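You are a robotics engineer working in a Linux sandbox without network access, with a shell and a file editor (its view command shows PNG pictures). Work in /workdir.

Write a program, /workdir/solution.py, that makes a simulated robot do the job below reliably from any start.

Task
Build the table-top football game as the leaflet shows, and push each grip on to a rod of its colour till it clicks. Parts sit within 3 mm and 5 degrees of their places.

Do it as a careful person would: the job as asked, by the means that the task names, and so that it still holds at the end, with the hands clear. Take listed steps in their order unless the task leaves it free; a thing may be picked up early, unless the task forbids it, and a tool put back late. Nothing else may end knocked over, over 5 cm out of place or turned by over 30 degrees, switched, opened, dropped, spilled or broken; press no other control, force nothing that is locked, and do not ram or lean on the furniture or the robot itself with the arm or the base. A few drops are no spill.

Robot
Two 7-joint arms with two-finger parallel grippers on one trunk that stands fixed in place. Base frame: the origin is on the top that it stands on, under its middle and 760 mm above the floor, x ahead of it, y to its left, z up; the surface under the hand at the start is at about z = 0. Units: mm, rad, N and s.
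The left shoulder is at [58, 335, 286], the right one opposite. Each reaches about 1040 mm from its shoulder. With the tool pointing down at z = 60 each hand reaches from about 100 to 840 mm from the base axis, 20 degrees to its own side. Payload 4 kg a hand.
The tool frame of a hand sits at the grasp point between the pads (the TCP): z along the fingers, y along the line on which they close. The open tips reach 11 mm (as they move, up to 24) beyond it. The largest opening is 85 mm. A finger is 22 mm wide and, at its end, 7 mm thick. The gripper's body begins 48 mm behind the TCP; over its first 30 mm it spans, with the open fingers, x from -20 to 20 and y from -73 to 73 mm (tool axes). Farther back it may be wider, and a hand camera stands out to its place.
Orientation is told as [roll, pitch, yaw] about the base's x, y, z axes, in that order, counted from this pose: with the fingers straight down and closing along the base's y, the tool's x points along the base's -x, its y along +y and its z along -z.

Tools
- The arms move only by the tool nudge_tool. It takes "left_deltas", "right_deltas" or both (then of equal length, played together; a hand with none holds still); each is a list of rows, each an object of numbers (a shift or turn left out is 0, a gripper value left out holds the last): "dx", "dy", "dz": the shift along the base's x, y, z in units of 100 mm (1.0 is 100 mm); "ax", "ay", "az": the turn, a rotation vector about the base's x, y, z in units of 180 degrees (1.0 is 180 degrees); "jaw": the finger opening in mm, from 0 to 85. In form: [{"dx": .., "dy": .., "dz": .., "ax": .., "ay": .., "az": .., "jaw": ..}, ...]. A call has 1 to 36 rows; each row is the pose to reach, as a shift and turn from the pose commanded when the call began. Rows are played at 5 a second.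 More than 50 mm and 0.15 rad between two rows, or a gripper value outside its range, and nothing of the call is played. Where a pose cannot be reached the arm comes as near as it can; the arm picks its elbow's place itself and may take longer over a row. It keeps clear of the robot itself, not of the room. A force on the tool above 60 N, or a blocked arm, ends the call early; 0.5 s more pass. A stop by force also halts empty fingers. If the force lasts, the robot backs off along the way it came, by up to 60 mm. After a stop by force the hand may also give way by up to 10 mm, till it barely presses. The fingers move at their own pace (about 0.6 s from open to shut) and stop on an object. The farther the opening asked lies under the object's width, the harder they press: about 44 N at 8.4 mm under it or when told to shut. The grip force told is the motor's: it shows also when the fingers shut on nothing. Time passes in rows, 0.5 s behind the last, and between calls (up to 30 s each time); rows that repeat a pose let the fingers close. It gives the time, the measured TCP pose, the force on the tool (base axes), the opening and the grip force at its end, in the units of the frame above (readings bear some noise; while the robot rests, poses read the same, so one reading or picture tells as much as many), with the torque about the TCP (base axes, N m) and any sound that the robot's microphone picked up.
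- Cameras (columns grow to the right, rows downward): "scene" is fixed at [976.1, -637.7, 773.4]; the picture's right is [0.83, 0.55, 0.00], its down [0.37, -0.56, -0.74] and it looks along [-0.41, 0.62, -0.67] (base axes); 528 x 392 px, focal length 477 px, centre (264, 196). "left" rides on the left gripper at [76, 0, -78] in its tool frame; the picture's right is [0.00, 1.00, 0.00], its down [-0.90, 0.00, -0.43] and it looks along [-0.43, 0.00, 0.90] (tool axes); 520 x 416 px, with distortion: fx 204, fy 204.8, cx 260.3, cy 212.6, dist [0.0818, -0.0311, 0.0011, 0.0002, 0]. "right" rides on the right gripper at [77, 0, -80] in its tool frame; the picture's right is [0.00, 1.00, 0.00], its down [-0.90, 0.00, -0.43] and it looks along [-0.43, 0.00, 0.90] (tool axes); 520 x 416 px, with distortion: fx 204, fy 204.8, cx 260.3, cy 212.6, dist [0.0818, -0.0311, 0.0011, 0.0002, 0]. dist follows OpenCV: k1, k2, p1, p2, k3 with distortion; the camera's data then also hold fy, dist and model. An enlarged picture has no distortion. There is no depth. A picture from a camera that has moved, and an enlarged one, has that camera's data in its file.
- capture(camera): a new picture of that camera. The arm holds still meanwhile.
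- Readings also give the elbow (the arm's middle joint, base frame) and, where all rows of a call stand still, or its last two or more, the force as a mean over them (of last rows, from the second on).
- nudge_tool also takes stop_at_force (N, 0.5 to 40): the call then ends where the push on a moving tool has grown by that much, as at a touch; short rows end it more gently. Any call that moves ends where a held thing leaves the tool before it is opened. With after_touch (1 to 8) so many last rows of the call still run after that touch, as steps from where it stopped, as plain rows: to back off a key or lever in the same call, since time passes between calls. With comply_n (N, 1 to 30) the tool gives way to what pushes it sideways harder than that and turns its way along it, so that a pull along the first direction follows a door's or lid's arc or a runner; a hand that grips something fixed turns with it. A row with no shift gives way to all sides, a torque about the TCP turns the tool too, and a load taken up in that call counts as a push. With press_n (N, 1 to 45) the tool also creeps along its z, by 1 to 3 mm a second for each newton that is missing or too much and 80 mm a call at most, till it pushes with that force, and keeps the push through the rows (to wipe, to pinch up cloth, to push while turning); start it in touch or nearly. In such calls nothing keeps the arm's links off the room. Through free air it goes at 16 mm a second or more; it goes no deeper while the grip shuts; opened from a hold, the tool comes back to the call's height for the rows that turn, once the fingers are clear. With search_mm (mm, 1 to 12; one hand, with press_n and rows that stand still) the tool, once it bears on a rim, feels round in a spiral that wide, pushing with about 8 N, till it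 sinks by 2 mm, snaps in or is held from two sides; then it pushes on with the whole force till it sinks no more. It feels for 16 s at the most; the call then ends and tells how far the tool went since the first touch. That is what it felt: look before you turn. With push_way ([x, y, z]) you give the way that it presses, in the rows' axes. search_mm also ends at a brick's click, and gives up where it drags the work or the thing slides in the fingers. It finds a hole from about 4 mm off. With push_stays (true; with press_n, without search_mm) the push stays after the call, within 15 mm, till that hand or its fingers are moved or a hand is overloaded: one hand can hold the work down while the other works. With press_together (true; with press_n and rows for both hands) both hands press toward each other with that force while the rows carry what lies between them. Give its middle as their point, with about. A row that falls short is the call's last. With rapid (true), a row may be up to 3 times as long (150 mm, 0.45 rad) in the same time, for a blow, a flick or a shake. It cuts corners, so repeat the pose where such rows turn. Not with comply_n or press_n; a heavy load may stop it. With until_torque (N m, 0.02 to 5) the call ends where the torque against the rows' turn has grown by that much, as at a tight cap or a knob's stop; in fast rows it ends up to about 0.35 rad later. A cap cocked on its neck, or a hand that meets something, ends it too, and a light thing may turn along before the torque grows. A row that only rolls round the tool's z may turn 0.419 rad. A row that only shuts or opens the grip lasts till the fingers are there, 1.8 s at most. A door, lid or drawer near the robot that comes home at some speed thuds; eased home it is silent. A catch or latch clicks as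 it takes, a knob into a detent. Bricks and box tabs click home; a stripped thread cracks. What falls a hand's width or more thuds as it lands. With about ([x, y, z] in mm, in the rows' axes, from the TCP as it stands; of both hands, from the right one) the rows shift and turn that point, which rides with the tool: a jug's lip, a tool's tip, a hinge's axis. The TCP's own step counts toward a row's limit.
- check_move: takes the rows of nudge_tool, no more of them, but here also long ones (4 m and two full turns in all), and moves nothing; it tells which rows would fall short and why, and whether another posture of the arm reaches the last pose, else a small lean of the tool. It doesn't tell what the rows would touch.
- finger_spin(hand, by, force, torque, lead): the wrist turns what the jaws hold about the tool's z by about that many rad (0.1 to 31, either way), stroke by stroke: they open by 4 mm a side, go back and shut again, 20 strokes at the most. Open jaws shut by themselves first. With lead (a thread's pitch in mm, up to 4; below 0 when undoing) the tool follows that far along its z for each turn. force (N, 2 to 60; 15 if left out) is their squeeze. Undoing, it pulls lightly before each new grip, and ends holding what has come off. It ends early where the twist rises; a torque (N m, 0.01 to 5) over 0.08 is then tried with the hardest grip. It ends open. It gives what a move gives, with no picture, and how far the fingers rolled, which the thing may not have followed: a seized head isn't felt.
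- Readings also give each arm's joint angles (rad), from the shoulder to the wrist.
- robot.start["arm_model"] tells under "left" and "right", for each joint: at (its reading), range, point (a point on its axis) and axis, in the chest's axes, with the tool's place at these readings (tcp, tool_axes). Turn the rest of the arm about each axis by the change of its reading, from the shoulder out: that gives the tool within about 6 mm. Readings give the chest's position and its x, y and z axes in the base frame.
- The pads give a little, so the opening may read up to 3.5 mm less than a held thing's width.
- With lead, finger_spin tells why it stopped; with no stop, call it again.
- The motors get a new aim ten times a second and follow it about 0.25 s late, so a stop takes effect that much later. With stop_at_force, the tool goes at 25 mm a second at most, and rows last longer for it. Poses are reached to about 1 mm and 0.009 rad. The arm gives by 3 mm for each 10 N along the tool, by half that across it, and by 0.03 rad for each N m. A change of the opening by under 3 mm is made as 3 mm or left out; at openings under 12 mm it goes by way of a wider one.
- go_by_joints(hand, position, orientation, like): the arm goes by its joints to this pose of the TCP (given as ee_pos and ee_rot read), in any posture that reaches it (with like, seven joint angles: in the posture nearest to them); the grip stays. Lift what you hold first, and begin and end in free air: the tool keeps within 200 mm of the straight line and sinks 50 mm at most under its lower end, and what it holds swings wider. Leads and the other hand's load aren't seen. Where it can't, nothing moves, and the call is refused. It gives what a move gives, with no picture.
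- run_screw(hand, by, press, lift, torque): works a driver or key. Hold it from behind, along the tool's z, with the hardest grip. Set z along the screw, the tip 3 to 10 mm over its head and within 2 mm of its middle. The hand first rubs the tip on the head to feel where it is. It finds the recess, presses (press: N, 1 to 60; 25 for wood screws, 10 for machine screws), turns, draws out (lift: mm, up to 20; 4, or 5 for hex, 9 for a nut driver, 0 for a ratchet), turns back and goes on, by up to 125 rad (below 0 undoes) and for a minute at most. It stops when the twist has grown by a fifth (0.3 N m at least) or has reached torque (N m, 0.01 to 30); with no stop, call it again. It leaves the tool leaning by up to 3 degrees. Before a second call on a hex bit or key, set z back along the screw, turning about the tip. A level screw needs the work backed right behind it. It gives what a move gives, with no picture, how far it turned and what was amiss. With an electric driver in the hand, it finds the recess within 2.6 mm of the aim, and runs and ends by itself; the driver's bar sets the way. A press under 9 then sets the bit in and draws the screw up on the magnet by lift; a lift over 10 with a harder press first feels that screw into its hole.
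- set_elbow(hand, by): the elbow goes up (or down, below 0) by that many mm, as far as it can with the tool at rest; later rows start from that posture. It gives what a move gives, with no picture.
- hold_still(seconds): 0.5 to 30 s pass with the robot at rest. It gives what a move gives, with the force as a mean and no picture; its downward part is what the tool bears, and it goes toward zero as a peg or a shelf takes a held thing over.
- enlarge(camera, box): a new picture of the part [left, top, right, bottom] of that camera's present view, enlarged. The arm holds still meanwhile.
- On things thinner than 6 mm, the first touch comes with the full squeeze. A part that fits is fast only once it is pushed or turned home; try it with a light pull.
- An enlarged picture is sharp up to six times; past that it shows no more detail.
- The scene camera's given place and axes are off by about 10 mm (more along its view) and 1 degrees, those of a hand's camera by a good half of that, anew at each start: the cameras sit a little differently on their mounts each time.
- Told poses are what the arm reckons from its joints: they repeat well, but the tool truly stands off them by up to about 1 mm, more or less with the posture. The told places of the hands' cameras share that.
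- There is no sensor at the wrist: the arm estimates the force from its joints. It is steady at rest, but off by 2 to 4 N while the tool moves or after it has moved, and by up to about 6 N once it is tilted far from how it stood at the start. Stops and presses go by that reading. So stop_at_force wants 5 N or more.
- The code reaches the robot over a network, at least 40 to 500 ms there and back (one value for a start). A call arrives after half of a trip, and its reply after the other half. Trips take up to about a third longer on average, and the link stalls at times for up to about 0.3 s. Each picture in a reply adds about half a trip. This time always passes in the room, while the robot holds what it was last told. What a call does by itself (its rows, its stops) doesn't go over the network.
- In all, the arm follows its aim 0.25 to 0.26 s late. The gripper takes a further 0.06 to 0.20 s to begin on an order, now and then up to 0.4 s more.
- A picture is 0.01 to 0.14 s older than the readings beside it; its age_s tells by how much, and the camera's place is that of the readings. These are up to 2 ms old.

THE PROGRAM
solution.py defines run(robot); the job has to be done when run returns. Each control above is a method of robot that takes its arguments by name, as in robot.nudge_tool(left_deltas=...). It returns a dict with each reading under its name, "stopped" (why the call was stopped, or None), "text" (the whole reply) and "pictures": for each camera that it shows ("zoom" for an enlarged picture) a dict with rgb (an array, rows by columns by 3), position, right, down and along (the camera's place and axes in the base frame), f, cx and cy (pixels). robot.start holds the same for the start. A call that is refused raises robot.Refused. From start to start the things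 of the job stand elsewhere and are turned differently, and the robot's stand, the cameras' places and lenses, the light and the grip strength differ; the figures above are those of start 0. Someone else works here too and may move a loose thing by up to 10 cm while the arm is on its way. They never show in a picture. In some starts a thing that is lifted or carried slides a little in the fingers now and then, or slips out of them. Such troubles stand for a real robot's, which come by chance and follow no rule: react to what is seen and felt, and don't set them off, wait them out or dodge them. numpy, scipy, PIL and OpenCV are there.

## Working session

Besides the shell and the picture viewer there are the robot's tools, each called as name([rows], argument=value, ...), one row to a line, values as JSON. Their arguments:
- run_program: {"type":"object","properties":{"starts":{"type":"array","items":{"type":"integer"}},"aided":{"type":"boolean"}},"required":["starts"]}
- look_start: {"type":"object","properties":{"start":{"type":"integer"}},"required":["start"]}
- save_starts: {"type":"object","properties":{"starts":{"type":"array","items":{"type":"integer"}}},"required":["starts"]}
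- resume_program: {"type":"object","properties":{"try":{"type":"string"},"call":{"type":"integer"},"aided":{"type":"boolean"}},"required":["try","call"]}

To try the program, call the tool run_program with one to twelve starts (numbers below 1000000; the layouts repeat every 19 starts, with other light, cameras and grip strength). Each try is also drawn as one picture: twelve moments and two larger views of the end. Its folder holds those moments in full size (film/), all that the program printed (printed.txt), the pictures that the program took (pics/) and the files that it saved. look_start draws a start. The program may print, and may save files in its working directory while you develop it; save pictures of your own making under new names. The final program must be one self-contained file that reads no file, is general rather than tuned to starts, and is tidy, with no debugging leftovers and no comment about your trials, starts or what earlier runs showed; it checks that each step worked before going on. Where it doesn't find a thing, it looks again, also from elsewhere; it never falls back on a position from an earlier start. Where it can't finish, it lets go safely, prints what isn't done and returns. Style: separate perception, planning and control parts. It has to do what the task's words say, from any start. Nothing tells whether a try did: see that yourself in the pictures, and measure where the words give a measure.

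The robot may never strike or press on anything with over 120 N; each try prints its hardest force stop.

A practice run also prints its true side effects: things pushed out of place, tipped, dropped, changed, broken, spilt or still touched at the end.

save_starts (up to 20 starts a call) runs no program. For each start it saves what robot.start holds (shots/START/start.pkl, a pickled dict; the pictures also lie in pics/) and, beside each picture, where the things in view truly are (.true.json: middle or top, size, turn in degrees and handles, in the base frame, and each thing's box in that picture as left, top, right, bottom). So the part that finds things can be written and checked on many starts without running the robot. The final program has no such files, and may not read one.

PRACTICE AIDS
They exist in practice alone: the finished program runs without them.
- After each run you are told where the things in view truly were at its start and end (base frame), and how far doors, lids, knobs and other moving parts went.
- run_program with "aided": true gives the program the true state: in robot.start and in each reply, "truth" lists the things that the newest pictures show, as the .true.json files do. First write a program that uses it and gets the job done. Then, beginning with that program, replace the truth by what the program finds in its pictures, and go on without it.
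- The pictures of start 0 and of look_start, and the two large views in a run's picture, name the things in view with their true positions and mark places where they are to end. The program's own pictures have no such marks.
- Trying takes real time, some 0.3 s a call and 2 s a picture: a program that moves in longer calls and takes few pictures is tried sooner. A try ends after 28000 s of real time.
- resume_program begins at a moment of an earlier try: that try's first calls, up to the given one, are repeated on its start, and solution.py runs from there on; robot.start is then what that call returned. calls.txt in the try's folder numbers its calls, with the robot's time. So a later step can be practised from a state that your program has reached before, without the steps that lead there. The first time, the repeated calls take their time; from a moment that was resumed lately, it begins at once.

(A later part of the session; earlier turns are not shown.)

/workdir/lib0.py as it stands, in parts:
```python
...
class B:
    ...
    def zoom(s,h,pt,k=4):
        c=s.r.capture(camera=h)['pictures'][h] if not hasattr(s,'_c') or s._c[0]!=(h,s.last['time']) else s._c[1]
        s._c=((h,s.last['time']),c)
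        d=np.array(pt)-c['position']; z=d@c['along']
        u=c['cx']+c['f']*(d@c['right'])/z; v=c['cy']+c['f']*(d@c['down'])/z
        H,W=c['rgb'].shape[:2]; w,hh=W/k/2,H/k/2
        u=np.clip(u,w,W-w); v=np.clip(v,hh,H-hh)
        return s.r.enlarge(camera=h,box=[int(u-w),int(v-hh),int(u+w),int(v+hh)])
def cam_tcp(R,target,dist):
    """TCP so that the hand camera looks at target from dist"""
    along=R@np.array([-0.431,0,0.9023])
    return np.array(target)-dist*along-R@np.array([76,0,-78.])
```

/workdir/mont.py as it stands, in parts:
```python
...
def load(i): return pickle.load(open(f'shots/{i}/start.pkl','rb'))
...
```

```bash
cd /workdir; ls runs/006*/ ; head -40 runs/006*/printed.txt | cut -c1-200; python3 - <<'E'
import pickle,numpy as np,glob
np.set_printoptions(precision=4,suppress=True,linewidth=200)
from scipy.spatial.transform import Rotation as Rot
R0=np.diag([-1.,1,-1])
L=pickle.load(open(glob.glob('runs/006*/views.pkl')[0],'rb'))
last=None
for i,l in enumerate(L):
    if l['pos']==last: continue
    last=l['pos']; c=l['pic']; R=Rot.from_euler('xyz',l['rot']).as_matrix()@R0
    print(i,l['pos'],R.T@(c['position']-l['pos']),R.T@c['along'],R.T@c['right'],c['f'],c['cx'],c['cy'])
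E
```

```text
calls.txt
film
film.png
pics
printed.txt
solution.py
views.pkl
unreachable [609.83046474  25.         236.86398945] 0 0
goj dt 4.2 dq 1.11 like [ 0.38  0.63  0.09  1.26 -0.42  1.17  1.4 ] got [ 0.39  0.63  0.1   1.26 -0.43  1.18  1.4 ] err [ 0.3 -0.2 -0.6]
goj dt 9.5 dq 2.36 like [ 0.73  0.45  0.01  1.61  0.41  0.78 -0.96] got [ 0.74  0.45  0.02  1.61  0.4   0.78 -0.96] err [-0.5  0.3 -0.2]
goj dt 6.3 dq 1.25 like [ 0.7   1.01  0.02  0.5   0.27  1.85 -2.21] got [ 0.7   1.01  0.02  0.51  0.27  1.85 -2.21] err [ 0.1  0.4 -0.3]
goj dt 13.7 dq 3.81 like [ 0.69  0.71 -0.04  1.09  0.11  1.34  1.61] got [ 0.7   0.71 -0.04  1.09  0.11  1.34  1.61] err [-0.4 -0.  -0.2]
unreachable [633.87931614 -33.87931614 223.88521043] 135 30
goj dt 9.4 dq 2.31 like [ 0.45  1.02  0.19  0.47 -0.22  1.72 -0.72] got [ 0.46  1.01  0.23  0.49 -0.25  1.71 -0.7 ] err [-0.4  0.1 -0.6]
goj dt 6.7 dq 1.52 like [ 0.64  0.29 -0.09  2.01  0.6   0.58 -1.18] got [ 0.65  0.29 -0.08  2.01  0.59  0.58 -1.18] err [-0.3  0.2  0.4]
   after nudge [ 0.84  0.49  0.18  2.15  0.88  0.25 -1.53] [-0.4  0.5  0.1]
goj dt 10.7 dq 3.37 like [ 0.45  0.49  0.    1.67 -2.83 -0.61 -0.67] got [ 0.42  0.49 -0.05  1.67 -2.78 -0.62 -0.72] err [-0.1  0.1  0.3]
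   after nudge [ 0.42  0.58 -0.04  1.74 -2.67 -0.48 -0.83] [-0.  -0.3 -0. ]
goj dt 7.6 dq 2.27 like [-0.06  0.61 -0.06  1.46 -0.44  1.12 -1.35] got [-0.05  0.61 -0.04  1.47 -0.46  1.12 -1.34] err [ 0.2  0.7 -0.3]
   after nudge [-0.06  0.71 -0.06  1.55 -0.49  0.95 -1.25] [ 0.4 -0.3 -0.4]
goj dt 9.8 dq 3.03 like [ 0.01  0.61  0.05  1.47  2.61 -1.14 -1.3 ] got [ 0.05  0.61  0.12  1.47  2.57 -1.15 -1.27] err [-0.1 -0.1 -0.4]
   after nudge [ 0.02  0.75  0.06  1.58  2.52 -0.92 -1.14] [ 0.5 -0.1  0.3]
goj dt 2.0 dq 0.38 like [-0.34  0.42  0.15  1.81  2.58 -1.09 -1.06] got [-0.31  0.41  0.19  1.82  2.56 -1.1  -1.04] err [-0.6  0.2  0.2]
   after nudge [-0.37  0.62  0.12  1.94  2.42 -0.82 -0.82] [ 0.  -0.3 -0.3]
goj dt 8.8 dq 2.41 like [ 0.28  0.57 -0.04  1.53  0.38  1.31  0.82] got [ 0.26  0.57 -0.07  1.54  0.4   1.31  0.8 ] err [-0.2  0.6 -0.5]
   after nudge [ 0.29  0.7  -0.03  1.63  0.42  1.1   0.72] [ 0.1 -0.2  0.3]
goj dt 6.4 dq 1.90 like [-0.47  0.42  0.02  1.8  -0.49  1.07 -1.1 ] got [-0.45  0.42  0.04  1.8  -0.5   1.08 -1.08] err [-0.2  0.  -0.4]
   after nudge [-0.49  0.58 -0.02  1.9  -0.57  0.84 -0.94] [ 0.3  0.2 -0.7]
goj dt 3.4 dq 0.85 like [-0.2   0.81 -0.17  1.08  0.03  1.68 -0.23] got [-0.2   0.81 -0.18  1.08  0.03  1.68 -0.23] err [-0.4 -0.3  0.1]
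   after nudge [-0.2   0.91 -0.16  1.19  0.04  1.47 -0.22] [-0.6  0.4 -0. ]
unreachable [434.23444902 336.72995789 110.00476074] 16 50
goj dt 2.8 dq 0.65 like [0.13 0.68 0.06 1.29 0.11 1.48 0.43] got [0.12 0.68 0.05 1.29 0.11 1.48 0.42] err [0.4 0.3 0.1]
   after nudge [0.12 0.78 0.05 1.4  0.11 1.28 0.39] [-0.   0.5 -0.5]
goj dt 3.7 dq 0.95 like [-0.06  0.47  0.08  1.71 -0.18  0.52  0.25] got [-0.07  0.48  0.06  1.7  -0.16  0.53  0.24] err [ 0.4 -0.1  0. ]
   after nudge [-0.11  0.63  0.    1.81 -0.19  0.28  0.28] [ 0.3  0.  -0.9]
goj dt 5.9 dq 1.74 like [-0.3   0.95  0.11  0.79 -0.5   1.58  1.99] got [-0.31  0.95  0.1   0.78 -0.49  1.58  1.98] err [-0.1 -0.  -0.1]
   after nudge [-0.3   1.03  0.11  0.92 -0.52  1.4   2.08] [ 0.  -0.3  0.4]
goj dt 3.3 dq 0.78 like [ 0.1   0.84 -0.05  0.95  0.29  1.4   1.38] got [ 0.1   0.84 -0.04  0.95  0.28  1.4   1.38] err [-0.3 -0.4  1. ]
   after nudge [ 0.11  0.9  -0.04  1.07  0.3   1.22  1.33] [0.1 0.4 0.4]
goj dt 3.3 dq 0.79 like [-0.23  0.46  0.09  1.74 -0.51  1.15  2.14] got [-0.25  0.46  0.05  1.74 -0.5   1.14  2.13] err [-0.2  0.1  0. ]
   after nudge [-0.26  0.51  0.04  1.78 -0.51  1.06  2.17] [-0.5 -0.1 -0.4]
[0.3, 0, 0] [-0.6 -0.2 -0.1] [0.0011 0.     0.0002] [-0.7, -0.9, 1.7] 174.4
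[0.3, 0, 0] [ 0.   0.5 -0.3] [0.0011 0.     0.0002] [-0.7, -1.1, 1.3] 175.3
[0.3, 0, 0] [ 0.1 -0.3 -0.3] [0.0011 0.     0.0002] [-0.7, -1.0, 1.5] 176.3
[0.3, 0, 0] [-0.3 -0.2 -0.4] [0.0011 0.     0.0002] [-0.6, -0.9, 1.5] 177.2
[-0.5, 0, 0] [ 0.2 -0.2 -0.3] [0.0011 0.     0.0002] [-0.7, -0.9, 1.4] 178.1
[-0.5, 0, 0] [-0.   0.5 -0.4] [0.0011 0.     0.0002] [-0.5, -0.8, 1.0] 179.1
0 [575.3, 39.7, 238.4] [ 76.7995  -0.6975 -80.3022] [-0.4289 -0.001   0.9033] [0.0024 1.     0.0021] 337.4 259.7 209.9
3 [539.7, 25.3, 236.7] [ 77.5072  -0.2874 -79.587 ] [-0.4299  0.0015  0.9029] [0.0037 1.     0.0001] 337.4 259.7 209.9
6 [575.1, 10.5, 238.7] [ 77.1402   0.7026 -80.0448] [-0.4309 -0.0001  0.9024] [0.0021 1.     0.0011] 337.4 261.3 208.3
9 [515.7, -33.9, 223.7] [ 76.1781  -0.3156 -79.7428] [-0.4303  0.0015  0.9027] [0.0035 1.     0.    ] 337.4 261.3 209.9
12 [652.8, 53.6, 223.3] [ 77.5659   0.1852 -80.3044] [-0.4301  0.0019  0.9028] [ 0.002   1.     -0.0012] 337.4 261.3 208.3
15 [459.7, 100.5, 102.0] [ 77.6446  -0.2625 -79.4117] [-0.4305  0.0013  0.9026] [ 0.0022  1.     -0.0004] 1242.0 -64.9 209.3
18 [603.2, 129.7, 144.0] [ 76.1717   0.3599 -79.9324] [-0.4292  0.0015  0.9033] [ 0.0028  1.     -0.0003] 1244.0 684.2 239.4
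21 [575.4, 213.8, 122.2] [ 76.9731   0.5181 -80.4013] [-0.4302  0.0044  0.9027] [ 0.0041  1.     -0.003 ] 620.5 265.2 220.9
24 [575.5, 204.8, 97.2] [ 76.562   -0.2834 -79.9269] [-0.4309  0.0002  0.9024] [0.0013 1.     0.0004] 618.0 257.8 210.5
27 [474.4, 384.3, 87.6] [ 77.3159  -0.6247 -80.1546] [-0.4302 -0.0002  0.9028] [0.0013 1.0001 0.0007] 1020.9 256.3 206.6
28 [498.4, 301.0, 110.3] [ 76.6464  -0.712  -79.7097] [-0.4273  0.0021  0.9041] [ 0.0029  0.9999 -0.001 ] 1025.0 261.4 209.2
29 [470.0, 401.0, 109.3] [ 76.2132   0.0891 -80.7229] [-0.429   0.0042  0.9033] [ 0.0038  1.     -0.0028] 1020.9 266.5 211.8
30 [533.2, 365.7, 110.0] [ 78.0494   0.8645 -80.3387] [-0.4291  0.0027  0.9032] [ 0.0017  1.     -0.0022] 1025.0 266.5 204.3
31 [521.9, 329.6, 113.7] [ 77.0552  -0.3193 -80.9294] [-0.4277  0.0012  0.9039] [ 0.0024  1.     -0.0001] 1025.0 261.4 209.2
32 [640.4, 379.0, 108.0] [ 78.0771  -0.1578 -80.6231] [-0.43    0.0014  0.9028] [ 0.0019  1.     -0.0006] 418.2 260.6 208.1
35 [675.0, 413.6, 109.3] [ 76.6667  -1.1441 -79.8742] [-0.4309  0.001   0.9024] [0.0024 1.     0.    ] 418.2 258.6 208.1
38 [675.1, 331.0, 124.4] [ 76.7312  -0.5514 -79.8243] [-0.4271  0.0026  0.9042] [ 0.0014  1.     -0.0024] 418.2 260.6 210.0
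41 [483.5, 320.8, 168.5] [ 76.9618  -0.6327 -80.0705] [-0.4305 -0.0012  0.9026] [0.0025 1.     0.0026] 337.4 261.3 209.9
```

```bash
cd /workdir; python3 - <<'E'
import pickle,numpy as np,glob,cv2
np.set_printoptions(precision=4,suppress=True,linewidth=200)
exec(open('lib0.py').read())
L=pickle.load(open(glob.glob('runs/006*/views.pkl')[0],'rb'))
C=[575,25,10];G=[484,351,21]
V=[(0,C,330,90,5),(3,C,330,180,0),(6,C,330,-90,5),(9,C,330,45,30),(12,C,330,200,30),(15,[495,100,55],150,180,0),(18,[655,130,55],200,0,50),(21,[575,170,40],190,-90,50),(24,[575,170,50],150,90,0),(27,G,170,106,0),(28,G,200,106,50),(29,G,200,-74,50),(30,G,200,196,50),(31,G,200,150,45),(32,[675,379,12],200,180,0),(35,[675,379,12],200,90,0),(38,[675,379,12],220,90,40),(41,[484,286,12],260,90,0)]
for i,t,d,yaw,tilt in V:
    R=Rot.from_euler('z',yaw,degrees=True).as_matrix()@Rot.from_euler('y',25.5-tilt,degrees=True).as_matrix()@R0
    p=cam_tcp(R,t,d); l=L[i]; c=l['pic']
    Rm=Rot.from_euler('xyz',l['rot']).as_matrix()@R0
    print(i,(R.T@(c['position']-p)).round(2),R.T@c['along'],R.T@c['right'],'| read-cmd',(R.T@(l['pos']-p)).round(2),Rot.from_matrix(R.T@Rm).as_rotvec())
ims=[L[i]['pic']['rgb'][:,:,::-1].copy() for i in [15,16,17,18,19,20,21,22,23,24,25,26,28,29,30,31]]
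cv2.imwrite('v/a.png',np.vstack([np.hstack(ims[i:i+4]) for i in range(0,16,4)]))
E
```

```text
0 [ 77.17  -1.3  -79.26] [-0.4333  0.0011  0.9012] [0.0054 1.     0.0013] | read-cmd [-0.01 -0.3   0.68] [-0.0009 -0.0048 -0.003 ]
3 [ 77.02  -0.3  -79.64] [-0.43   -0.0003  0.9028] [0.0005 1.     0.0006] | read-cmd [-0.49 -0.3  -0.05] [ 0.0005 -0.0001  0.0032]
6 [ 77.4   0.9 -79.6] [-0.4307 -0.0003  0.9025] [-0.      1.      0.0003] | read-cmd [0.28 0.1  0.46] [-0.0008  0.0002  0.0021]
9 [ 76.62   0.   -79.47] [-0.4316  0.0013  0.902 ] [0.0031 1.     0.0001] | read-cmd [0.33 0.28 0.16] [ 0.     -0.0015  0.0004]
12 [ 77.11  -0.2  -79.81] [-0.4287  0.0039  0.9034] [ 0.0005  1.     -0.0041] | read-cmd [-0.33 -0.27  0.61] [-0.0029  0.0015  0.0015]
15 [ 77.37  -0.9  -79.68] [-0.4305  0.0031  0.9026] [ 0.0017  1.     -0.0026] | read-cmd [-0.28 -0.5  -0.27] [-0.0023 -0.0001  0.0005]
18 [ 76.47  -0.1  -79.68] [-0.4322  0.0033  0.9018] [ 0.0028  1.     -0.0023] | read-cmd [ 0.03 -0.3  -0.01] [-0.002  -0.0034 -0.    ]
21 [ 76.88   1.1  -79.9 ] [-0.4306  0.0024  0.9025] [ 0.0039  1.     -0.0009] | read-cmd [-0.12  0.4   0.47] [ 0.0021 -0.0004  0.0002]
24 [ 76.83  -0.7  -80.16] [-0.431  -0.0016  0.9024] [0.0033 1.     0.0033] | read-cmd [ 0.26 -0.5  -0.24] [ 0.0029 -0.0001 -0.002 ]
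27 [ 77.28  -0.71 -79.95] [-0.4284 -0.0002  0.9036] [0.0049 1.     0.0024] | read-cmd [0.12 0.05 0.36] [ 0.0017  0.0019 -0.0036]
28 [ 77.03  -0.61 -79.83] [-0.4304  0.0003  0.9026] [0.0028 0.9999 0.001 ] | read-cmd [ 0.12 -0.06 -0.38] [ 0.002  -0.0034  0.    ]
29 [ 76.91   1.14 -79.88] [-0.432  -0.0018  0.9019] [-0.0012  1.      0.0015] | read-cmd [0.43 0.32 0.58] [ 0.0043 -0.0034  0.005 ]
30 [ 77.61   0.63 -80.2 ] [-0.4285 -0.0004  0.9035] [0.0002 1.     0.0005] | read-cmd [-0.38 -0.57  0.18] [0.0027 0.0006 0.0015]
31 [ 77.23  -0.9  -80.1 ] [-0.431   0.003   0.9023] [ 0.0024  1.     -0.0021] | read-cmd [-0.12 -0.42  0.55] [-0.002  -0.0037 -0.    ]
32 [ 78.38  -0.1  -79.31] [-0.4346  0.0014  0.9006] [ 0.0005  1.     -0.0013] | read-cmd [-0.1  -0.    0.92] [-0.0007 -0.0051  0.0014]
35 [ 76.89  -1.3  -80.36] [-0.4283  0.0019  0.9037] [ 0.0043  1.     -0.    ] | read-cmd [ 0.46 -0.   -0.26] [-0.      0.0029 -0.002 ]
38 [ 76.55  -0.7  -79.86] [-0.4307  0.0022  0.9025] [ 0.0035  1.     -0.0009] | read-cmd [-0.49 -0.1  -0.33] [ 0.0014 -0.0039 -0.0021]
41 [ 76.87  -0.3  -79.7 ] [-0.4305  0.0006  0.9026] [0.0027 1.     0.0007] | read-cmd [-0.09  0.5   0.36] [-0.0019 -0.0001 -0.0002]
```

View /workdir/v/a.png

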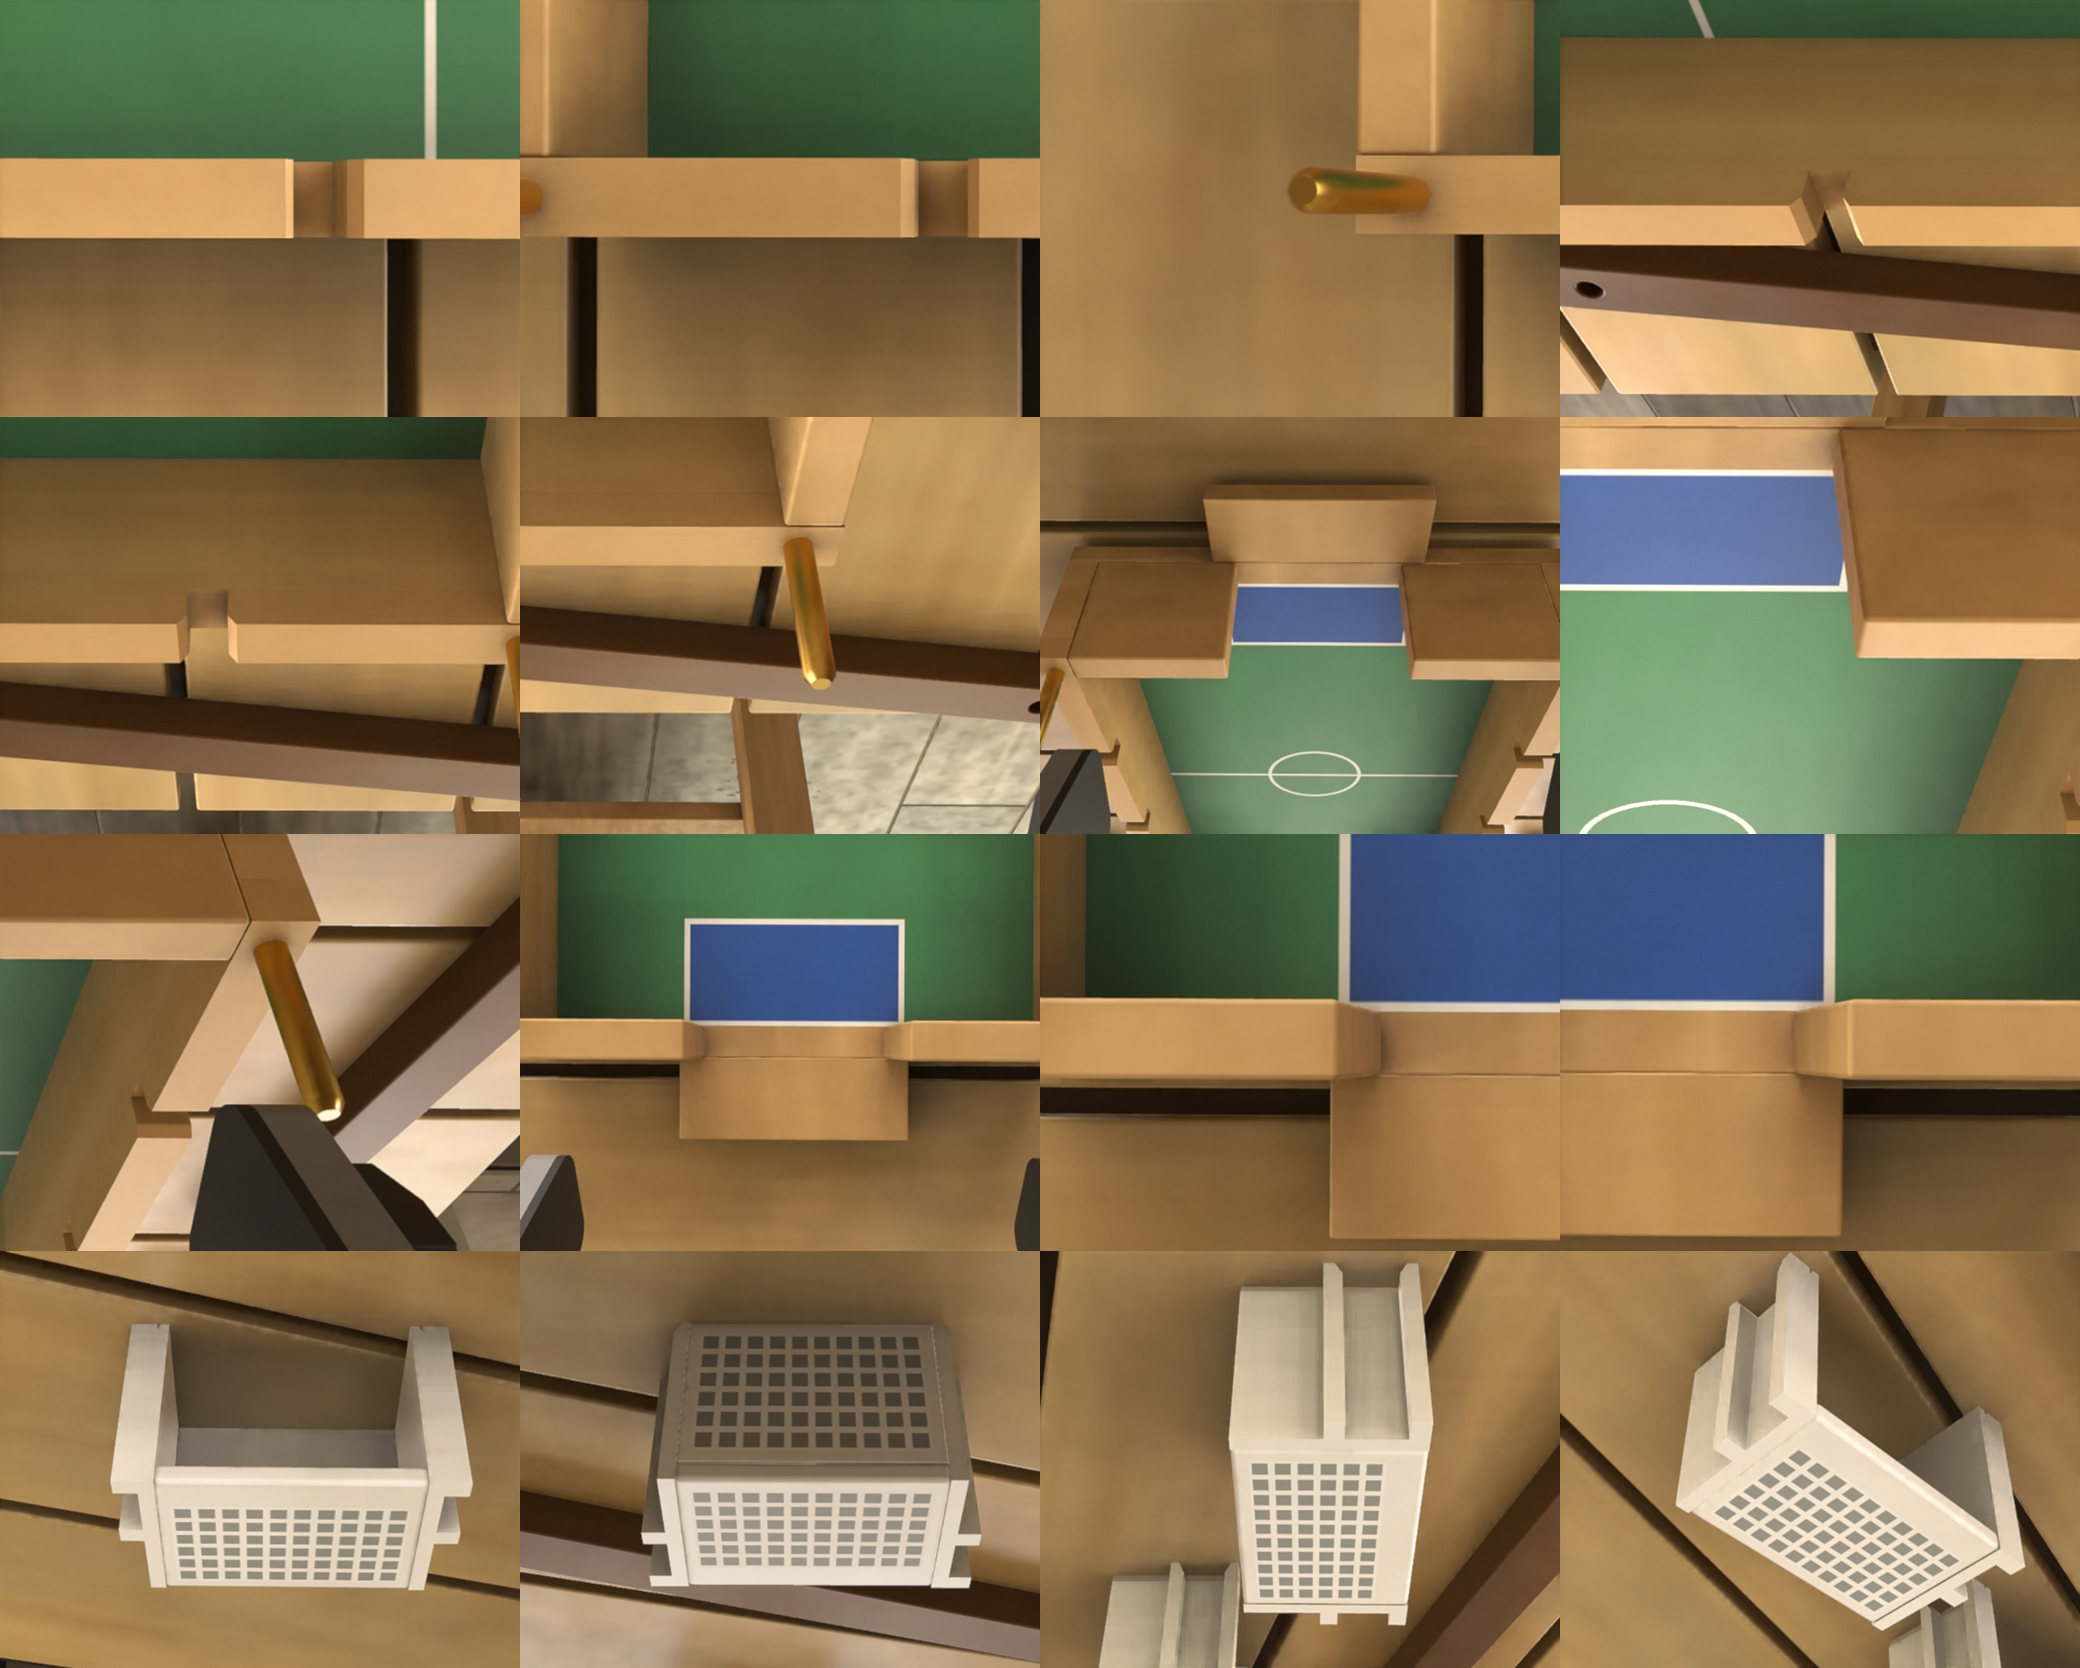

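```bash
cd /workdir; cat > geo1.py <<'E'
import pickle,numpy as np,glob,cv2,json
from scipy.spatial.transform import Rotation as Rot
from scipy.optimize import least_squares
from scipy import ndimage as ndi
np.set_printoptions(precision=3,suppress=True,linewidth=200)
def pose(R=np.eye(3),p=(0,0,0)):
    T=np.eye(4);T[:3,:3]=R;T[:3,3]=p;return T
def ex(v): return pose(Rot.from_rotvec(v[3:]).as_matrix(),v[:3])
def ap(T,P): return np.asarray(P)@T[:3,:3].T+T[:3,3]
def told(c): return pose(Rot.from_matrix(np.column_stack([c['right'],c['down'],c['along']])).as_matrix(),c['position'])
def proj(c,D,P,off=0.5):
    Q=ap(np.linalg.inv(told(c)@D),P); return Q[:,:2]/Q[:,2:]*c['f']+[c['cx']-off,c['cy']-off]
def loadrun(r):
    out={}
    for f in sorted(glob.glob(f'runs/{r}*/pics/*zoom.json')):
        c=json.load(open(f)); c['rgb']=cv2.imread(f[:-4]+'png')[:,:,::-1]; out[f.split('/')[-1][:3]]=c
    return out
L=[l['pic'] for l in pickle.load(open(glob.glob('runs/006*/views.pkl')[0],'rb'))]
CASE=pose(Rot.from_euler('z',90,degrees=True).as_matrix(),[575,25,0])
def ortho(c,D,T,x0,x1,y0,y1,z,s):
    xs=np.arange(x0,x1,1/s); ys=np.arange(y1,y0,-1/s); X,Y=np.meshgrid(xs,ys)
    uv=proj(c,D,ap(T,np.stack([X.ravel(),Y.ravel(),np.full(X.size,z)],1))).reshape(*X.shape,2).astype(np.float32)
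    return cv2.remap(np.ascontiguousarray(c['rgb'][:,:,::-1]),uv[...,0],uv[...,1],cv2.INTER_LINEAR)
def boxcorners(c,red):
    im=c['rgb'].astype(float); R,G,B=im.transpose(2,0,1)
    m=((R>2.2*G)&(R>60)) if red else (B>1.5*R)&(B>1.2*G)
    n,lab,st,ce=cv2.connectedComponentsWithStats(m.astype(np.uint8))
    if n<2: return None
    k=1+st[1:,4].argmax(); return ce[k],st[k]
E
cat > geo2.py <<'E'
exec(open('geo1.py').read())
# seed calibration from the centroids of the goal boxes
obs=[]
for i in range(0,15,3):
    for j,red in((1,False),(2,True)):
        ce,st=boxcorners(L[i+j],red); obs.append((L[i+j],red,ce,st[4]))
        print(i+j,ce,st)
def res(x):
    D=ex(x[:6]); r=[]
    for c,red,ce,a in obs[:6]:
        r+=list(proj(c,D,ap(CASE,[[x[6]*(-1 if red else 1),0,10]]))[0]-ce)
    return np.r_[r,x[:3]/10,x[3:6]/0.02]
s=least_squares(res,[0,0,0,0,0,0,124],loss='soft_l1'); print(s.x,s.fun)
np.save('D0.npy',s.x[:6])
D=ex(s.x[:6])
cv2.imwrite('v/a.png',np.vstack([ortho(L[3],D,CASE,-190,190,-100,100,10,4),np.hstack([ortho(L[4],D,CASE,90,185,-50,50,10,8),ortho(L[5],D,CASE,-185,-90,-50,50,10,8)])]))
E
python3 geo2.py
```

```text
1 [271.369 221.963] [ 204  192  136   61 8132]
2 [273.541 199.531] [ 202  166  145   68 9616]
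4 [259.598 208.059] [ 228  138   64  140 8878]
5 [286.51  208.999] [ 255  139   64  141 9021]
7 [275.5   197.993] [ 204  165  144   67 9646]
8 [274.569 223.051] [ 207  194  136   60 8034]
10 [282.971 218.7  ] [ 217  171  132   96 5365]
11 [266.696 203.223] [  188   120   158   165 11949]
13 [263.467 202.562] [ 218  128   94  151 9461]
14 [287.672 210.769] [ 230  153  118  117 6439]
[ -5.135   6.285  -2.627   0.017  -0.002  -0.001 123.229] [ 1.513 -0.618  1.526 -0.762  0.204  0.313 -0.063  0.293 -2.257  0.22  -2.399  0.399 -0.514  0.628 -0.263  0.865 -0.084 -0.052]
```

View /workdir/v/a.png

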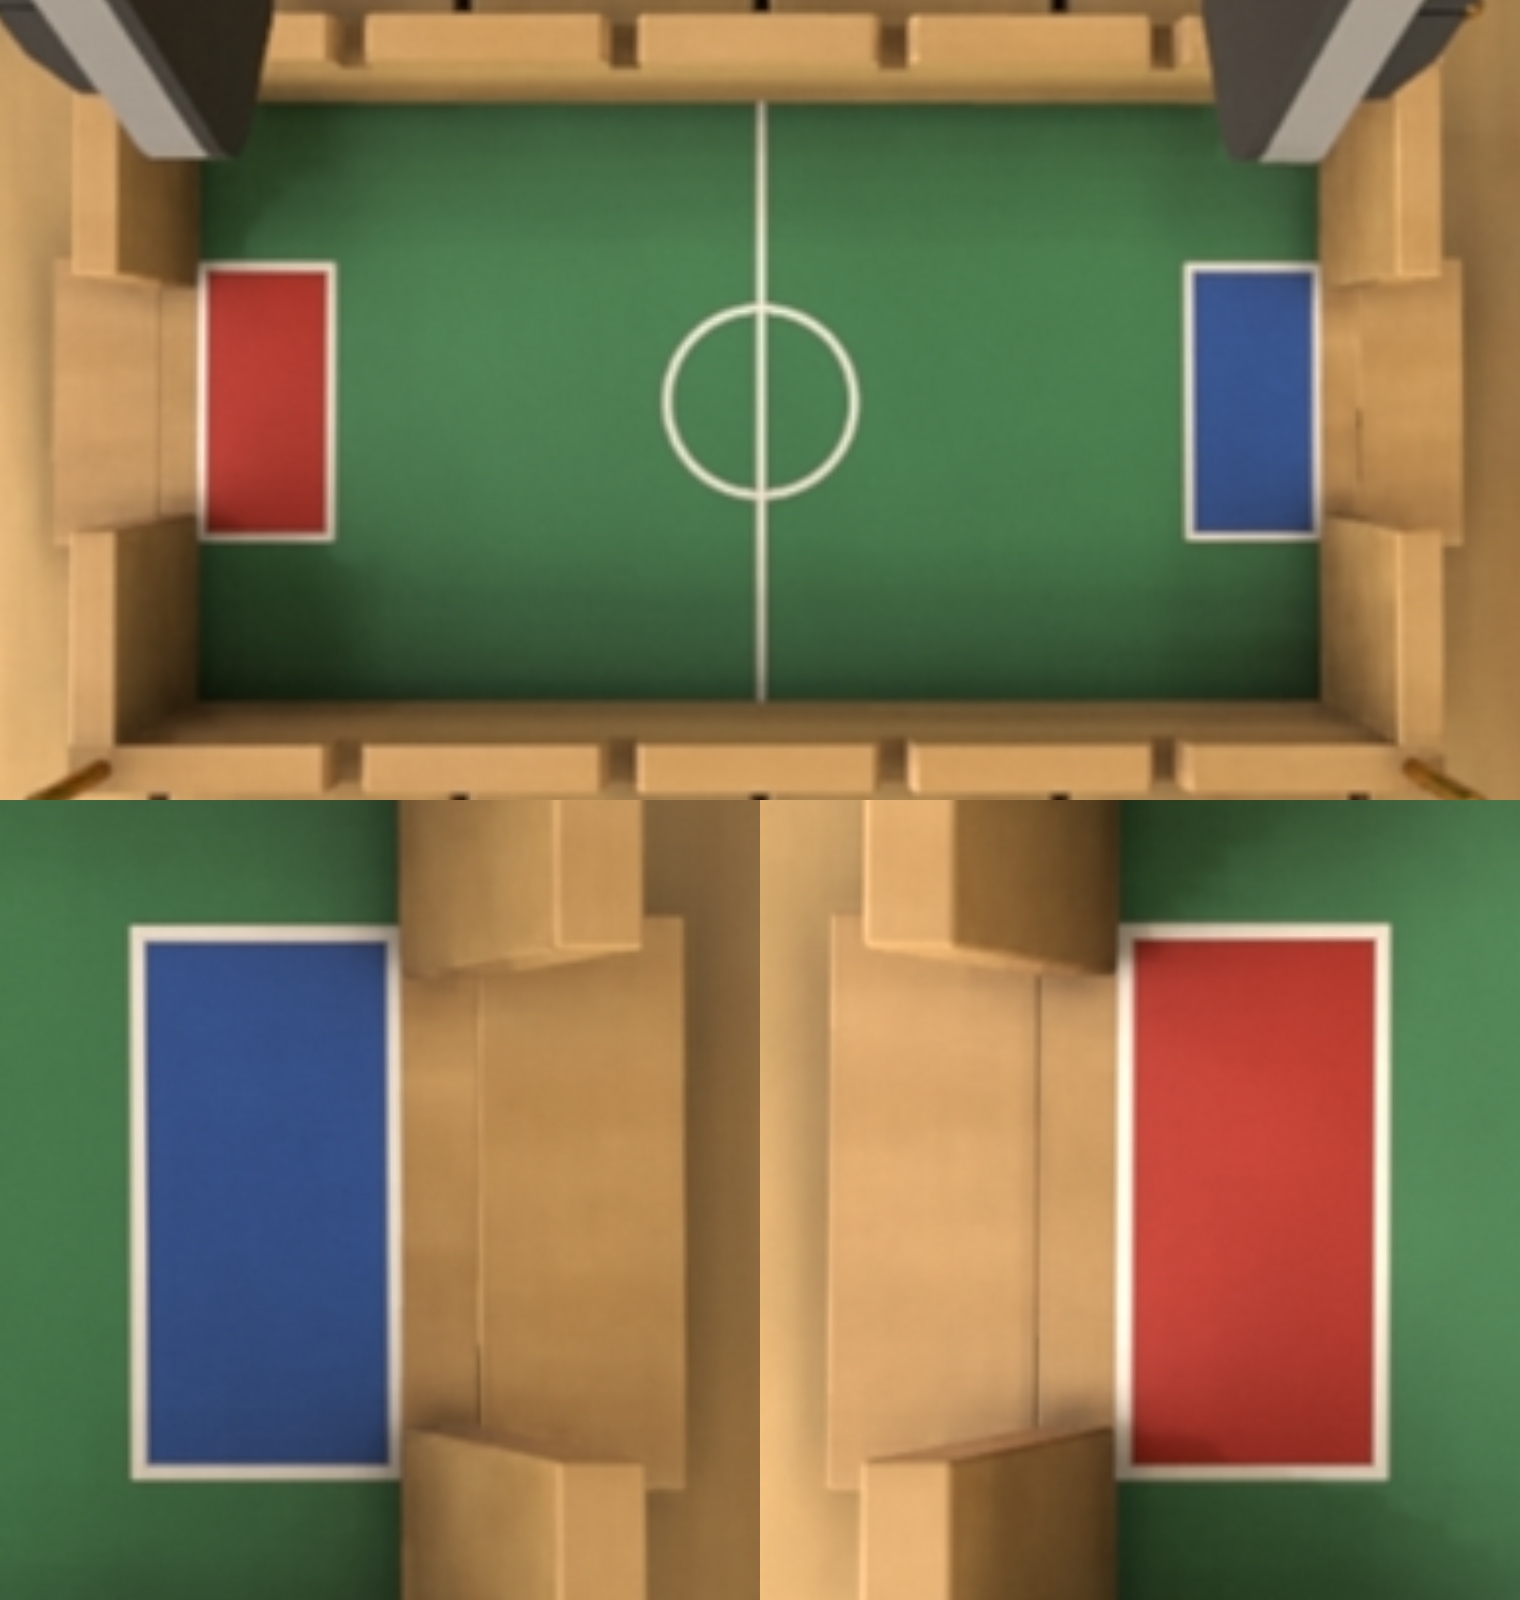

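```bash
cd /workdir; cat > geo3.py <<'E'
exec(open('geo1.py').read())
def pitch(d):
    z,u0,u1,v,r=d
    P=[];Tn=[]
    def seg(a,b,n):
        for t in np.linspace(0.12,0.88,n): P.append([*(np.array(a)*(1-t)+np.array(b)*t),z]); Tn.append([*(np.array(b)-a),0])
    seg([0,-75],[0,-25],12);seg([0,25],[0,75],12);seg([0,-22],[0,22],10)
    for s in(-1,1):
        seg([s*u0,-v],[s*u0,v],20); seg([s*u1,-v],[s*u1,v],12)
        for w in(-v,v): seg([s*u0,w],[s*u1,w],10)
        for a in np.linspace(-1.3,1.3,20): P.append([s*r*np.cos(a),r*np.sin(a),z]); Tn.append([-s*np.sin(a),np.cos(a),0])
    Tn=np.array(Tn,float); return np.array(P),Tn/np.linalg.norm(Tn,axis=1)[:,None]
def ridge(c,D,T,d,rng):
    P,Tn=pitch(d); uv=proj(c,D,ap(T,P)); t=proj(c,D,ap(T,P+Tn))-uv; t/=np.linalg.norm(t,axis=1)[:,None]
    n=np.c_[-t[:,1],t[:,0]]; side=np.abs(((proj(c,D,ap(T,P+np.cross(Tn,[0,0,1])))-uv)*n).sum(1))
    im=c['rgb'].min(2).astype(np.float32); out=[]
    for i in range(len(P)):
        w=1.8*side[i]; R=rng*side[i]+3*w+4; s=np.arange(-R,R,0.25); q=uv[i]+s[:,None]*n[i]
        if q.min()<1 or q[:,0].max()>518 or q[:,1].max()>414: continue
        pr=np.mean([ndi.map_coordinates(im,(q+k*t[i])[:,::-1].T,order=1) for k in(-1,0,1)],0)
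        sg=max(w*0.45,0.9)*4; g=-ndi.gaussian_filter1d(pr,sg,order=2)*sg*sg
        g[np.abs(s)>rng*side[i]+1]=0; k=g.argmax()
        if g[k]<20 or g[k-1]==0 or g[k+1]==0: continue
        o=s[k]+0.25*0.5*(g[k-1]-g[k+1])/(g[k-1]-2*g[k]+g[k+1]); out.append((i,*(uv[i]+o*n[i]),*n[i]))
    return np.array(out)
import sys
ids=list(range(15))+[21,22,24,25,26]; grp=[i//3 for i in ids]; G=sorted(set(grp))
for off in (0.5,0.0):
  for per in (0,1):
    x=np.r_[np.load('D0.npy'),0,0,0,10,107.2,139.2,33.7,23.6,np.zeros(6*len(G))]
    def un(x,g): return ex(x[:6]),CASE@ex([x[6],x[7],0,0,0,x[8]])@ex(per*x[14+6*G.index(g):20+6*G.index(g)]),x[9:14]
    for rng in(5,2,1):
        M=[ridge(L[i],*un(x,g),rng) for i,g in zip(ids,grp)]
        def res(x,split=False):
            r=[]
            for i,g,m in zip(ids,grp,M):
                if len(m)==0: continue
                D,T,d=un(x,g); P,_=pitch(d) if not r else (P,0)
                r.append(((proj(L[i],D,ap(T,P[m[:,0].astype(int)]),off)-m[:,1:3])*m[:,3:]).sum(1))
            if split: return r
            return np.r_[np.concatenate(r),x[14:]*np.tile([1,1,1,500,500,500],len(G))]
        s=least_squares(res,x,loss='soft_l1',f_scale=0.5,x_scale='jac'); x=s.x
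    print('off',off,'per',per,x[:3],x[3:6]*1000,x[6:9],x[9:14],s.cost); print([round(float(np.median(np.abs(r))),2) for r in res(x,True)])
    if per: print(x[14:].reshape(-1,6)*[1,1,1,1000,1000,1000])
    if off==0.5 and per: np.save('X1.npy',x)
E
time python3 geo3.py
```

```text
off 0.5 per 0 [-3.258  2.198 -4.859] [ 6.493 -8.138 -1.439] [ 0.257 -0.781 -0.   ] [ 12.244 107.223 139.232  33.739  23.314] 73.0145244237047
[0.12, 0.29, 0.31, 0.14, 0.58, 0.33, 0.08, 0.09, 0.25, 0.19, 0.29, 0.37, 0.15, 0.38, 0.28, 0.11, 0.09, 0.09, 0.34, 0.27]
off 0.5 per 1 [-3.135  2.117 -3.82 ] [ 6.58  -8.504 -3.833] [ 0.331 -0.938  0.002] [ 11.946 107.025 138.925  33.621  23.277] 13.54315965338417
[0.1, 0.06, 0.06, 0.06, 0.08, 0.08, 0.11, 0.02, 0.06, 0.05, 0.08, 0.05, 0.06, 0.04, 0.06, 0.07, 0.09, 0.14, 0.08, 0.09]
[[-0.241 -0.176 -0.099 -0.028  0.908  0.048]
 [ 0.181  0.106  0.1   -0.017  0.021  0.073]
 [ 0.036  0.191 -0.004  0.076  2.342 -0.063]
 [ 0.064  0.297 -0.224 -0.281  2.085 -0.824]
 [-0.247  0.107 -0.028 -0.19   0.392 -0.358]
 [-0.006 -0.367  0.082 -0.268  0.457  2.123]
 [ 0.186 -0.193  0.161 -0.012 -0.019  0.011]]
off 0.0 per 0 [-3.315  2.095 -4.837] [ 5.373 -7.125 -1.794] [ 0.266 -0.789  0.   ] [ 12.285 107.204 139.227  33.734  23.302] 110.49429798827165
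[0.3, 0.14, 0.18, 0.31, 0.47, 0.25, 0.25, 0.18, 0.43, 0.29, 0.37, 0.5, 0.21, 0.51, 0.4, 0.14, 0.17, 0.15, 0.19, 0.41]
off 0.0 per 1 [-2.934  2.559 -4.34 ] [ 6.843 -8.386 -3.374] [ 0.345 -0.9    0.002] [ 12.229 107.08  139.022  33.64   23.279] 46.613946496188476
[0.13, 0.14, 0.1, 0.18, 0.06, 0.13, 0.22, 0.16, 0.16, 0.29, 0.15, 0.11, 0.31, 0.12, 0.13, 0.13, 0.2, 0.16, 0.09, 0.17]
[[-0.269 -0.264 -0.108  0.004 -0.297  0.037]
 [ 0.203  0.149  0.146 -0.023  0.11   0.046]
 [ 0.063  0.203 -0.043  0.019  4.577 -0.11 ]
 [ 0.008  0.257 -0.297 -0.296  1.99  -0.671]
 [-0.214  0.014 -0.026 -0.38   0.358 -0.316]
 [-0.124 -0.374  0.007 -0.166 -0.25   1.223]
 [ 0.364 -0.04   0.341 -0.026  0.012  0.112]]
real	0m45.419s
user	0m55.520s
sys	0m0.163s
```

```bash
cd /workdir; cat > geo4.py <<'E'
exec(open('geo1.py').read())
x=np.load('X1.npy'); D=ex(x[:6]); T0=CASE@ex([x[6],x[7],0,0,0,x[8]]); G=[0,1,2,3,4,7,8]
def Tc(i): 
    g=i//3
    return T0@ex(x[14+6*G.index(g):20+6*G.index(g)]) if g in G else T0
def edges(c,T,a,b,thr=2.5,D=D,w=None):
    a=np.array(a,float);b=np.array(b,float); n=int(np.linalg.norm(b-a)/0.02); P=a+np.linspace(0,1,n)[:,None]*(b-a)
    uv=proj(c,D,ap(T,P)); ppm=np.linalg.norm(uv[-1]-uv[0])/n
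    im=cv2.GaussianBlur(c['rgb'].astype(np.float32),(0,0),0.7)
    pr=np.stack([ndi.map_coordinates(im[...,k],uv[:,::-1].T,order=1,mode='nearest') for k in range(3)],1)
    g=ndi.gaussian_filter1d(pr,0.6/ppm,axis=0,order=1)/ppm; m=np.linalg.norm(g,axis=1)
    k=[i for i in range(1,n-1) if m[i]>thr and m[i]>=m[max(0,i-int(1.5/ppm)):i+int(1.5/ppm)+1].max()]
    ax=np.abs(b-a).argmax()
    return ' '.join('%.2f(%+d)'%(P[i,ax],m[i]*np.sign(g[i].sum())) for i in k)
if __name__=='__main__':
  for z in(54,56,58):
    print('z',z)
    print(' wall v 15',edges(L[15],Tc(15),[20,65,z],[20,95,z]))
    print(' wall v 18',edges(L[18],Tc(18),[20,-65,z],[20,-95,z]))
    print(' notch u 15',edges(L[15],Tc(15),[15,80,z],[50,80,z]))
    print(' notch u 16',edges(L[16],Tc(16),[75,80,z],[115,80,z]))
    print(' notch u 18',edges(L[18],Tc(18),[15,-80,z],[50,-80,z]))
    print(' notch u 19',edges(L[19],Tc(19),[75,-80,z],[115,-80,z]))
    print(' end u 17',edges(L[17],Tc(17),[130,70,z],[160,70,z]))
    print(' end u 25',edges(L[25],Tc(25),[130,-40,z],[160,-40,z]))
    print(' end u 22',edges(L[22],Tc(22),[130,-40,z],[160,-40,z]))
    print(' open v 25',edges(L[25],Tc(25),[145,-40,z],[145,-15,z]),'|',edges(L[26],Tc(26),[145,40,z],[145,15,z]))
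    print(' open v 21',edges(L[21],Tc(21),[145,-40,z],[145,40,z]))
  for u in (30,31,90,91,92):
    i=18 if u<50 else 19
    print('notch z',u,edges(L[i],Tc(i),[u,-75,5],[u,-75,70],2))
  print('wall z',edges(L[19],Tc(19),[110,-75,5],[110,-75,70],2))
  print('end wall z',edges(L[21],Tc(21),[150,50,-5],[150,50,70],2))
  print('shelf z',edges(L[21],Tc(21),[176,0,-5],[176,0,20],2))
  print('pin v',edges(L[17],Tc(17),[145,72,66],[145,88,66]),'|',edges(L[17],Tc(17),[145,72,82],[145,88,82]))
  print('pin u',edges(L[17],Tc(17),[135,80,56],[155,80,56]),'|',edges(L[17],Tc(17),[135,80,82],[155,80,82]))
  print('pin u 20',edges(L[20],Tc(20),[135,-80,66],[155,-80,66]),'|',edges(L[20],Tc(20),[135,-80,82],[155,-80,82]))
  print('pin z 20',edges(L[20],Tc(20),[145,-80,50],[145,-80,90]))
  print('pin v 23',edges(L[23],Tc(23),[145,-72,66],[145,-88,66]))
E
python3 geo4.py
```

```text
z 54
 wall v 15 74.77(+54) 84.83(-93)
 wall v 18 -74.55(+42) -84.63(-83)
 notch u 15 25.65(-29) 27.81(-17) 29.17(-4) 29.67(+4) 30.33(+2) 34.57(+65) 35.55(-15)
 notch u 16 85.21(-25) 86.63(-20) 91.09(-2) 92.93(+29) 93.29(+24) 94.13(+3) 95.11(-14)
 notch u 18 25.83(-24) 28.43(-19) 29.49(-23) 30.39(-14) 31.45(+62) 35.13(+65) 35.77(-30)
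 notch u 19 85.55(-27) 87.47(+25) 94.07(+33) 94.81(+2) 95.47(-21)
 end u 17 139.79(+16) 140.43(-10) 149.65(-16)
 end u 25 139.77(+75) 140.33(-15) 149.17(-14) 149.69(-21) 150.85(-39) 154.04(+19) 154.74(+12)
 end u 22 140.59(+60) 149.55(-33) 150.69(-10)
 open v 25 -28.19(-10) -23.33(-3) -22.47(-11) -21.75(+6) -20.52(+3) | 28.57(+9) 27.97(-10) 25.61(-4) 22.95(-3) 21.77(-3) 21.12(+3) 20.22(+2) 19.82(+2)
 open v 21 -28.66(-25) -27.46(-15) 26.84(+33) 28.22(-7)
z 56
 wall v 15 74.87(+55) 84.79(-85)
 wall v 18 -72.30(+43) -82.27(-81) -93.52(+20)
 notch u 15 26.33(-29) 28.47(-17) 29.81(-4) 30.31(+4) 30.95(+2) 35.13(+65) 36.11(-15)
 notch u 16 85.13(-25) 86.53(-20) 90.97(-2) 92.75(+29) 93.11(+24) 93.91(+3) 94.89(-14)
 notch u 18 26.93(-25) 29.39(-35) 31.49(-10) 32.47(+53) 36.15(+67) 36.77(-32)
 notch u 19 85.79(-26) 87.37(+12) 94.27(+32) 95.57(-24)
 end u 17 134.86(+2) 139.01(+16) 139.65(-11) 148.75(-16)
 end u 25 139.85(+76) 140.41(-15) 149.13(-13) 149.65(-22) 150.79(-39) 153.94(+18) 154.74(+11)
 end u 22 143.29(+61) 152.07(-33) 153.30(-11)
 open v 25 -27.85(-10) -23.07(-2) -22.21(-11) -21.51(+6) -20.30(+3) | 28.15(+9) 27.57(-10) 25.23(-4) 22.61(-3) 21.45(-3) 20.78(+3) 19.94(+2) 19.52(+2)
 open v 21 -28.08(-29) 26.80(+43)
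z 58
 wall v 15 74.97(+56) 84.75(-70)
 wall v 18 -70.06(+45) -79.89(-86) -90.82(+20)
 notch u 15 27.01(-29) 29.11(-16) 30.45(-4) 30.93(+5) 35.69(+65) 36.65(-15)
 notch u 16 85.05(-25) 86.43(-20) 90.83(-2) 92.59(+29) 92.93(+24) 93.71(+3) 94.69(-14)
 notch u 18 16.06(+3) 21.20(+3) 21.80(-6) 26.07(+4) 27.97(-13) 29.81(-10) 30.91(-2) 31.53(-3) 32.51(-7) 33.51(+43) 37.51(+12) 46.92(+3)
 notch u 19 75.84(+3) 83.40(-19) 84.26(-5) 86.09(-30) 86.89(+71) 95.43(+6)
 end u 17 134.10(+2) 138.25(+15) 138.85(-11) 147.83(-16)
 end u 25 139.95(+75) 140.51(-14) 149.11(-14) 149.61(-21) 150.73(-38) 153.86(+18) 154.52(+11)
 end u 22 146.01(+62) 154.62(-35) 155.82(-10)
 open v 25 -27.51(-10) -22.79(-2) -21.97(-11) -21.27(+6) -20.08(+3) | 27.73(+9) 27.17(-10) 24.87(-4) 22.29(-3) 21.10(-3) 20.46(+3) 19.64(+2) 19.22(+2)
 open v 21 
notch z 30 11.86(+13) 45.59(+4) 46.63(-4) 49.13(-2) 49.99(-2) 56.86(+17) 59.52(+2) 61.40(+23) 62.08(-78) 69.78(+2)
notch z 31 11.84(+13) 46.05(-2) 46.77(-3) 51.57(-2) 53.19(-4) 55.38(+3) 57.14(-2) 58.66(+16) 61.10(-19) 62.90(-21)
notch z 90 11.88(+13) 45.77(+2) 46.65(-3) 52.51(+4) 53.43(+4) 54.48(+22) 59.14(-2) 61.30(-3) 62.70(-2) 63.72(-3) 65.72(-6) 67.36(-5) 69.50(-24)
notch z 91 11.86(+13) 46.65(-3) 47.75(-2) 50.11(+2) 52.41(+5) 54.48(+15) 59.30(-2) 61.14(-2) 62.40(-2) 63.60(-3) 65.80(-5) 67.44(-4) 69.58(-23)
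notch z 92 11.86(+12) 46.55(-4) 50.21(+2) 52.21(+5) 54.48(+14) 59.20(-2) 60.02(-2) 61.14(-2) 62.64(-3) 63.70(-3) 64.68(-2) 65.86(-5) 67.42(-5) 69.70(-24)
wall z 11.84(+11) 53.59(+43) 62.02(-24) 63.92(-3) 66.86(-3) 67.72(-2) 68.64(-4) 69.70(-4)
end wall z -3.70(+10) -0.44(-5) 4.34(+13) 9.96(+4) 11.94(-8) 54.12(+30) 61.02(-64) 64.88(+11) 68.98(+3)
shelf z -2.60(-5) 1.65(-5) 4.53(+17) 12.27(+38)
pin v 77.49(-11) 79.29(+8) 82.31(+16) | 
pin u 138.16(-2) 139.72(-9) 152.22(+2) 152.68(+5) 153.26(+6) 154.08(-29) | 140.87(+21) 141.41(-68) 144.41(+15)
pin u 20 135.46(-3) 136.46(-4) 137.96(+36) 140.71(-9) 142.07(-9) 143.21(+4) 144.33(-3) 145.93(+24) | 141.91(+17) 144.41(-14)
pin z 20 51.46(-15) 76.49(-2) 78.67(-3) 80.82(+35) 85.40(+26) 86.50(+10) 86.90(-12) 89.80(-2)
pin v 23 -75.66(+11) -76.19(-74) -77.03(+5) -79.01(-2) -81.73(+70) -86.46(-2) -87.36(-3) -87.80(-3)
```

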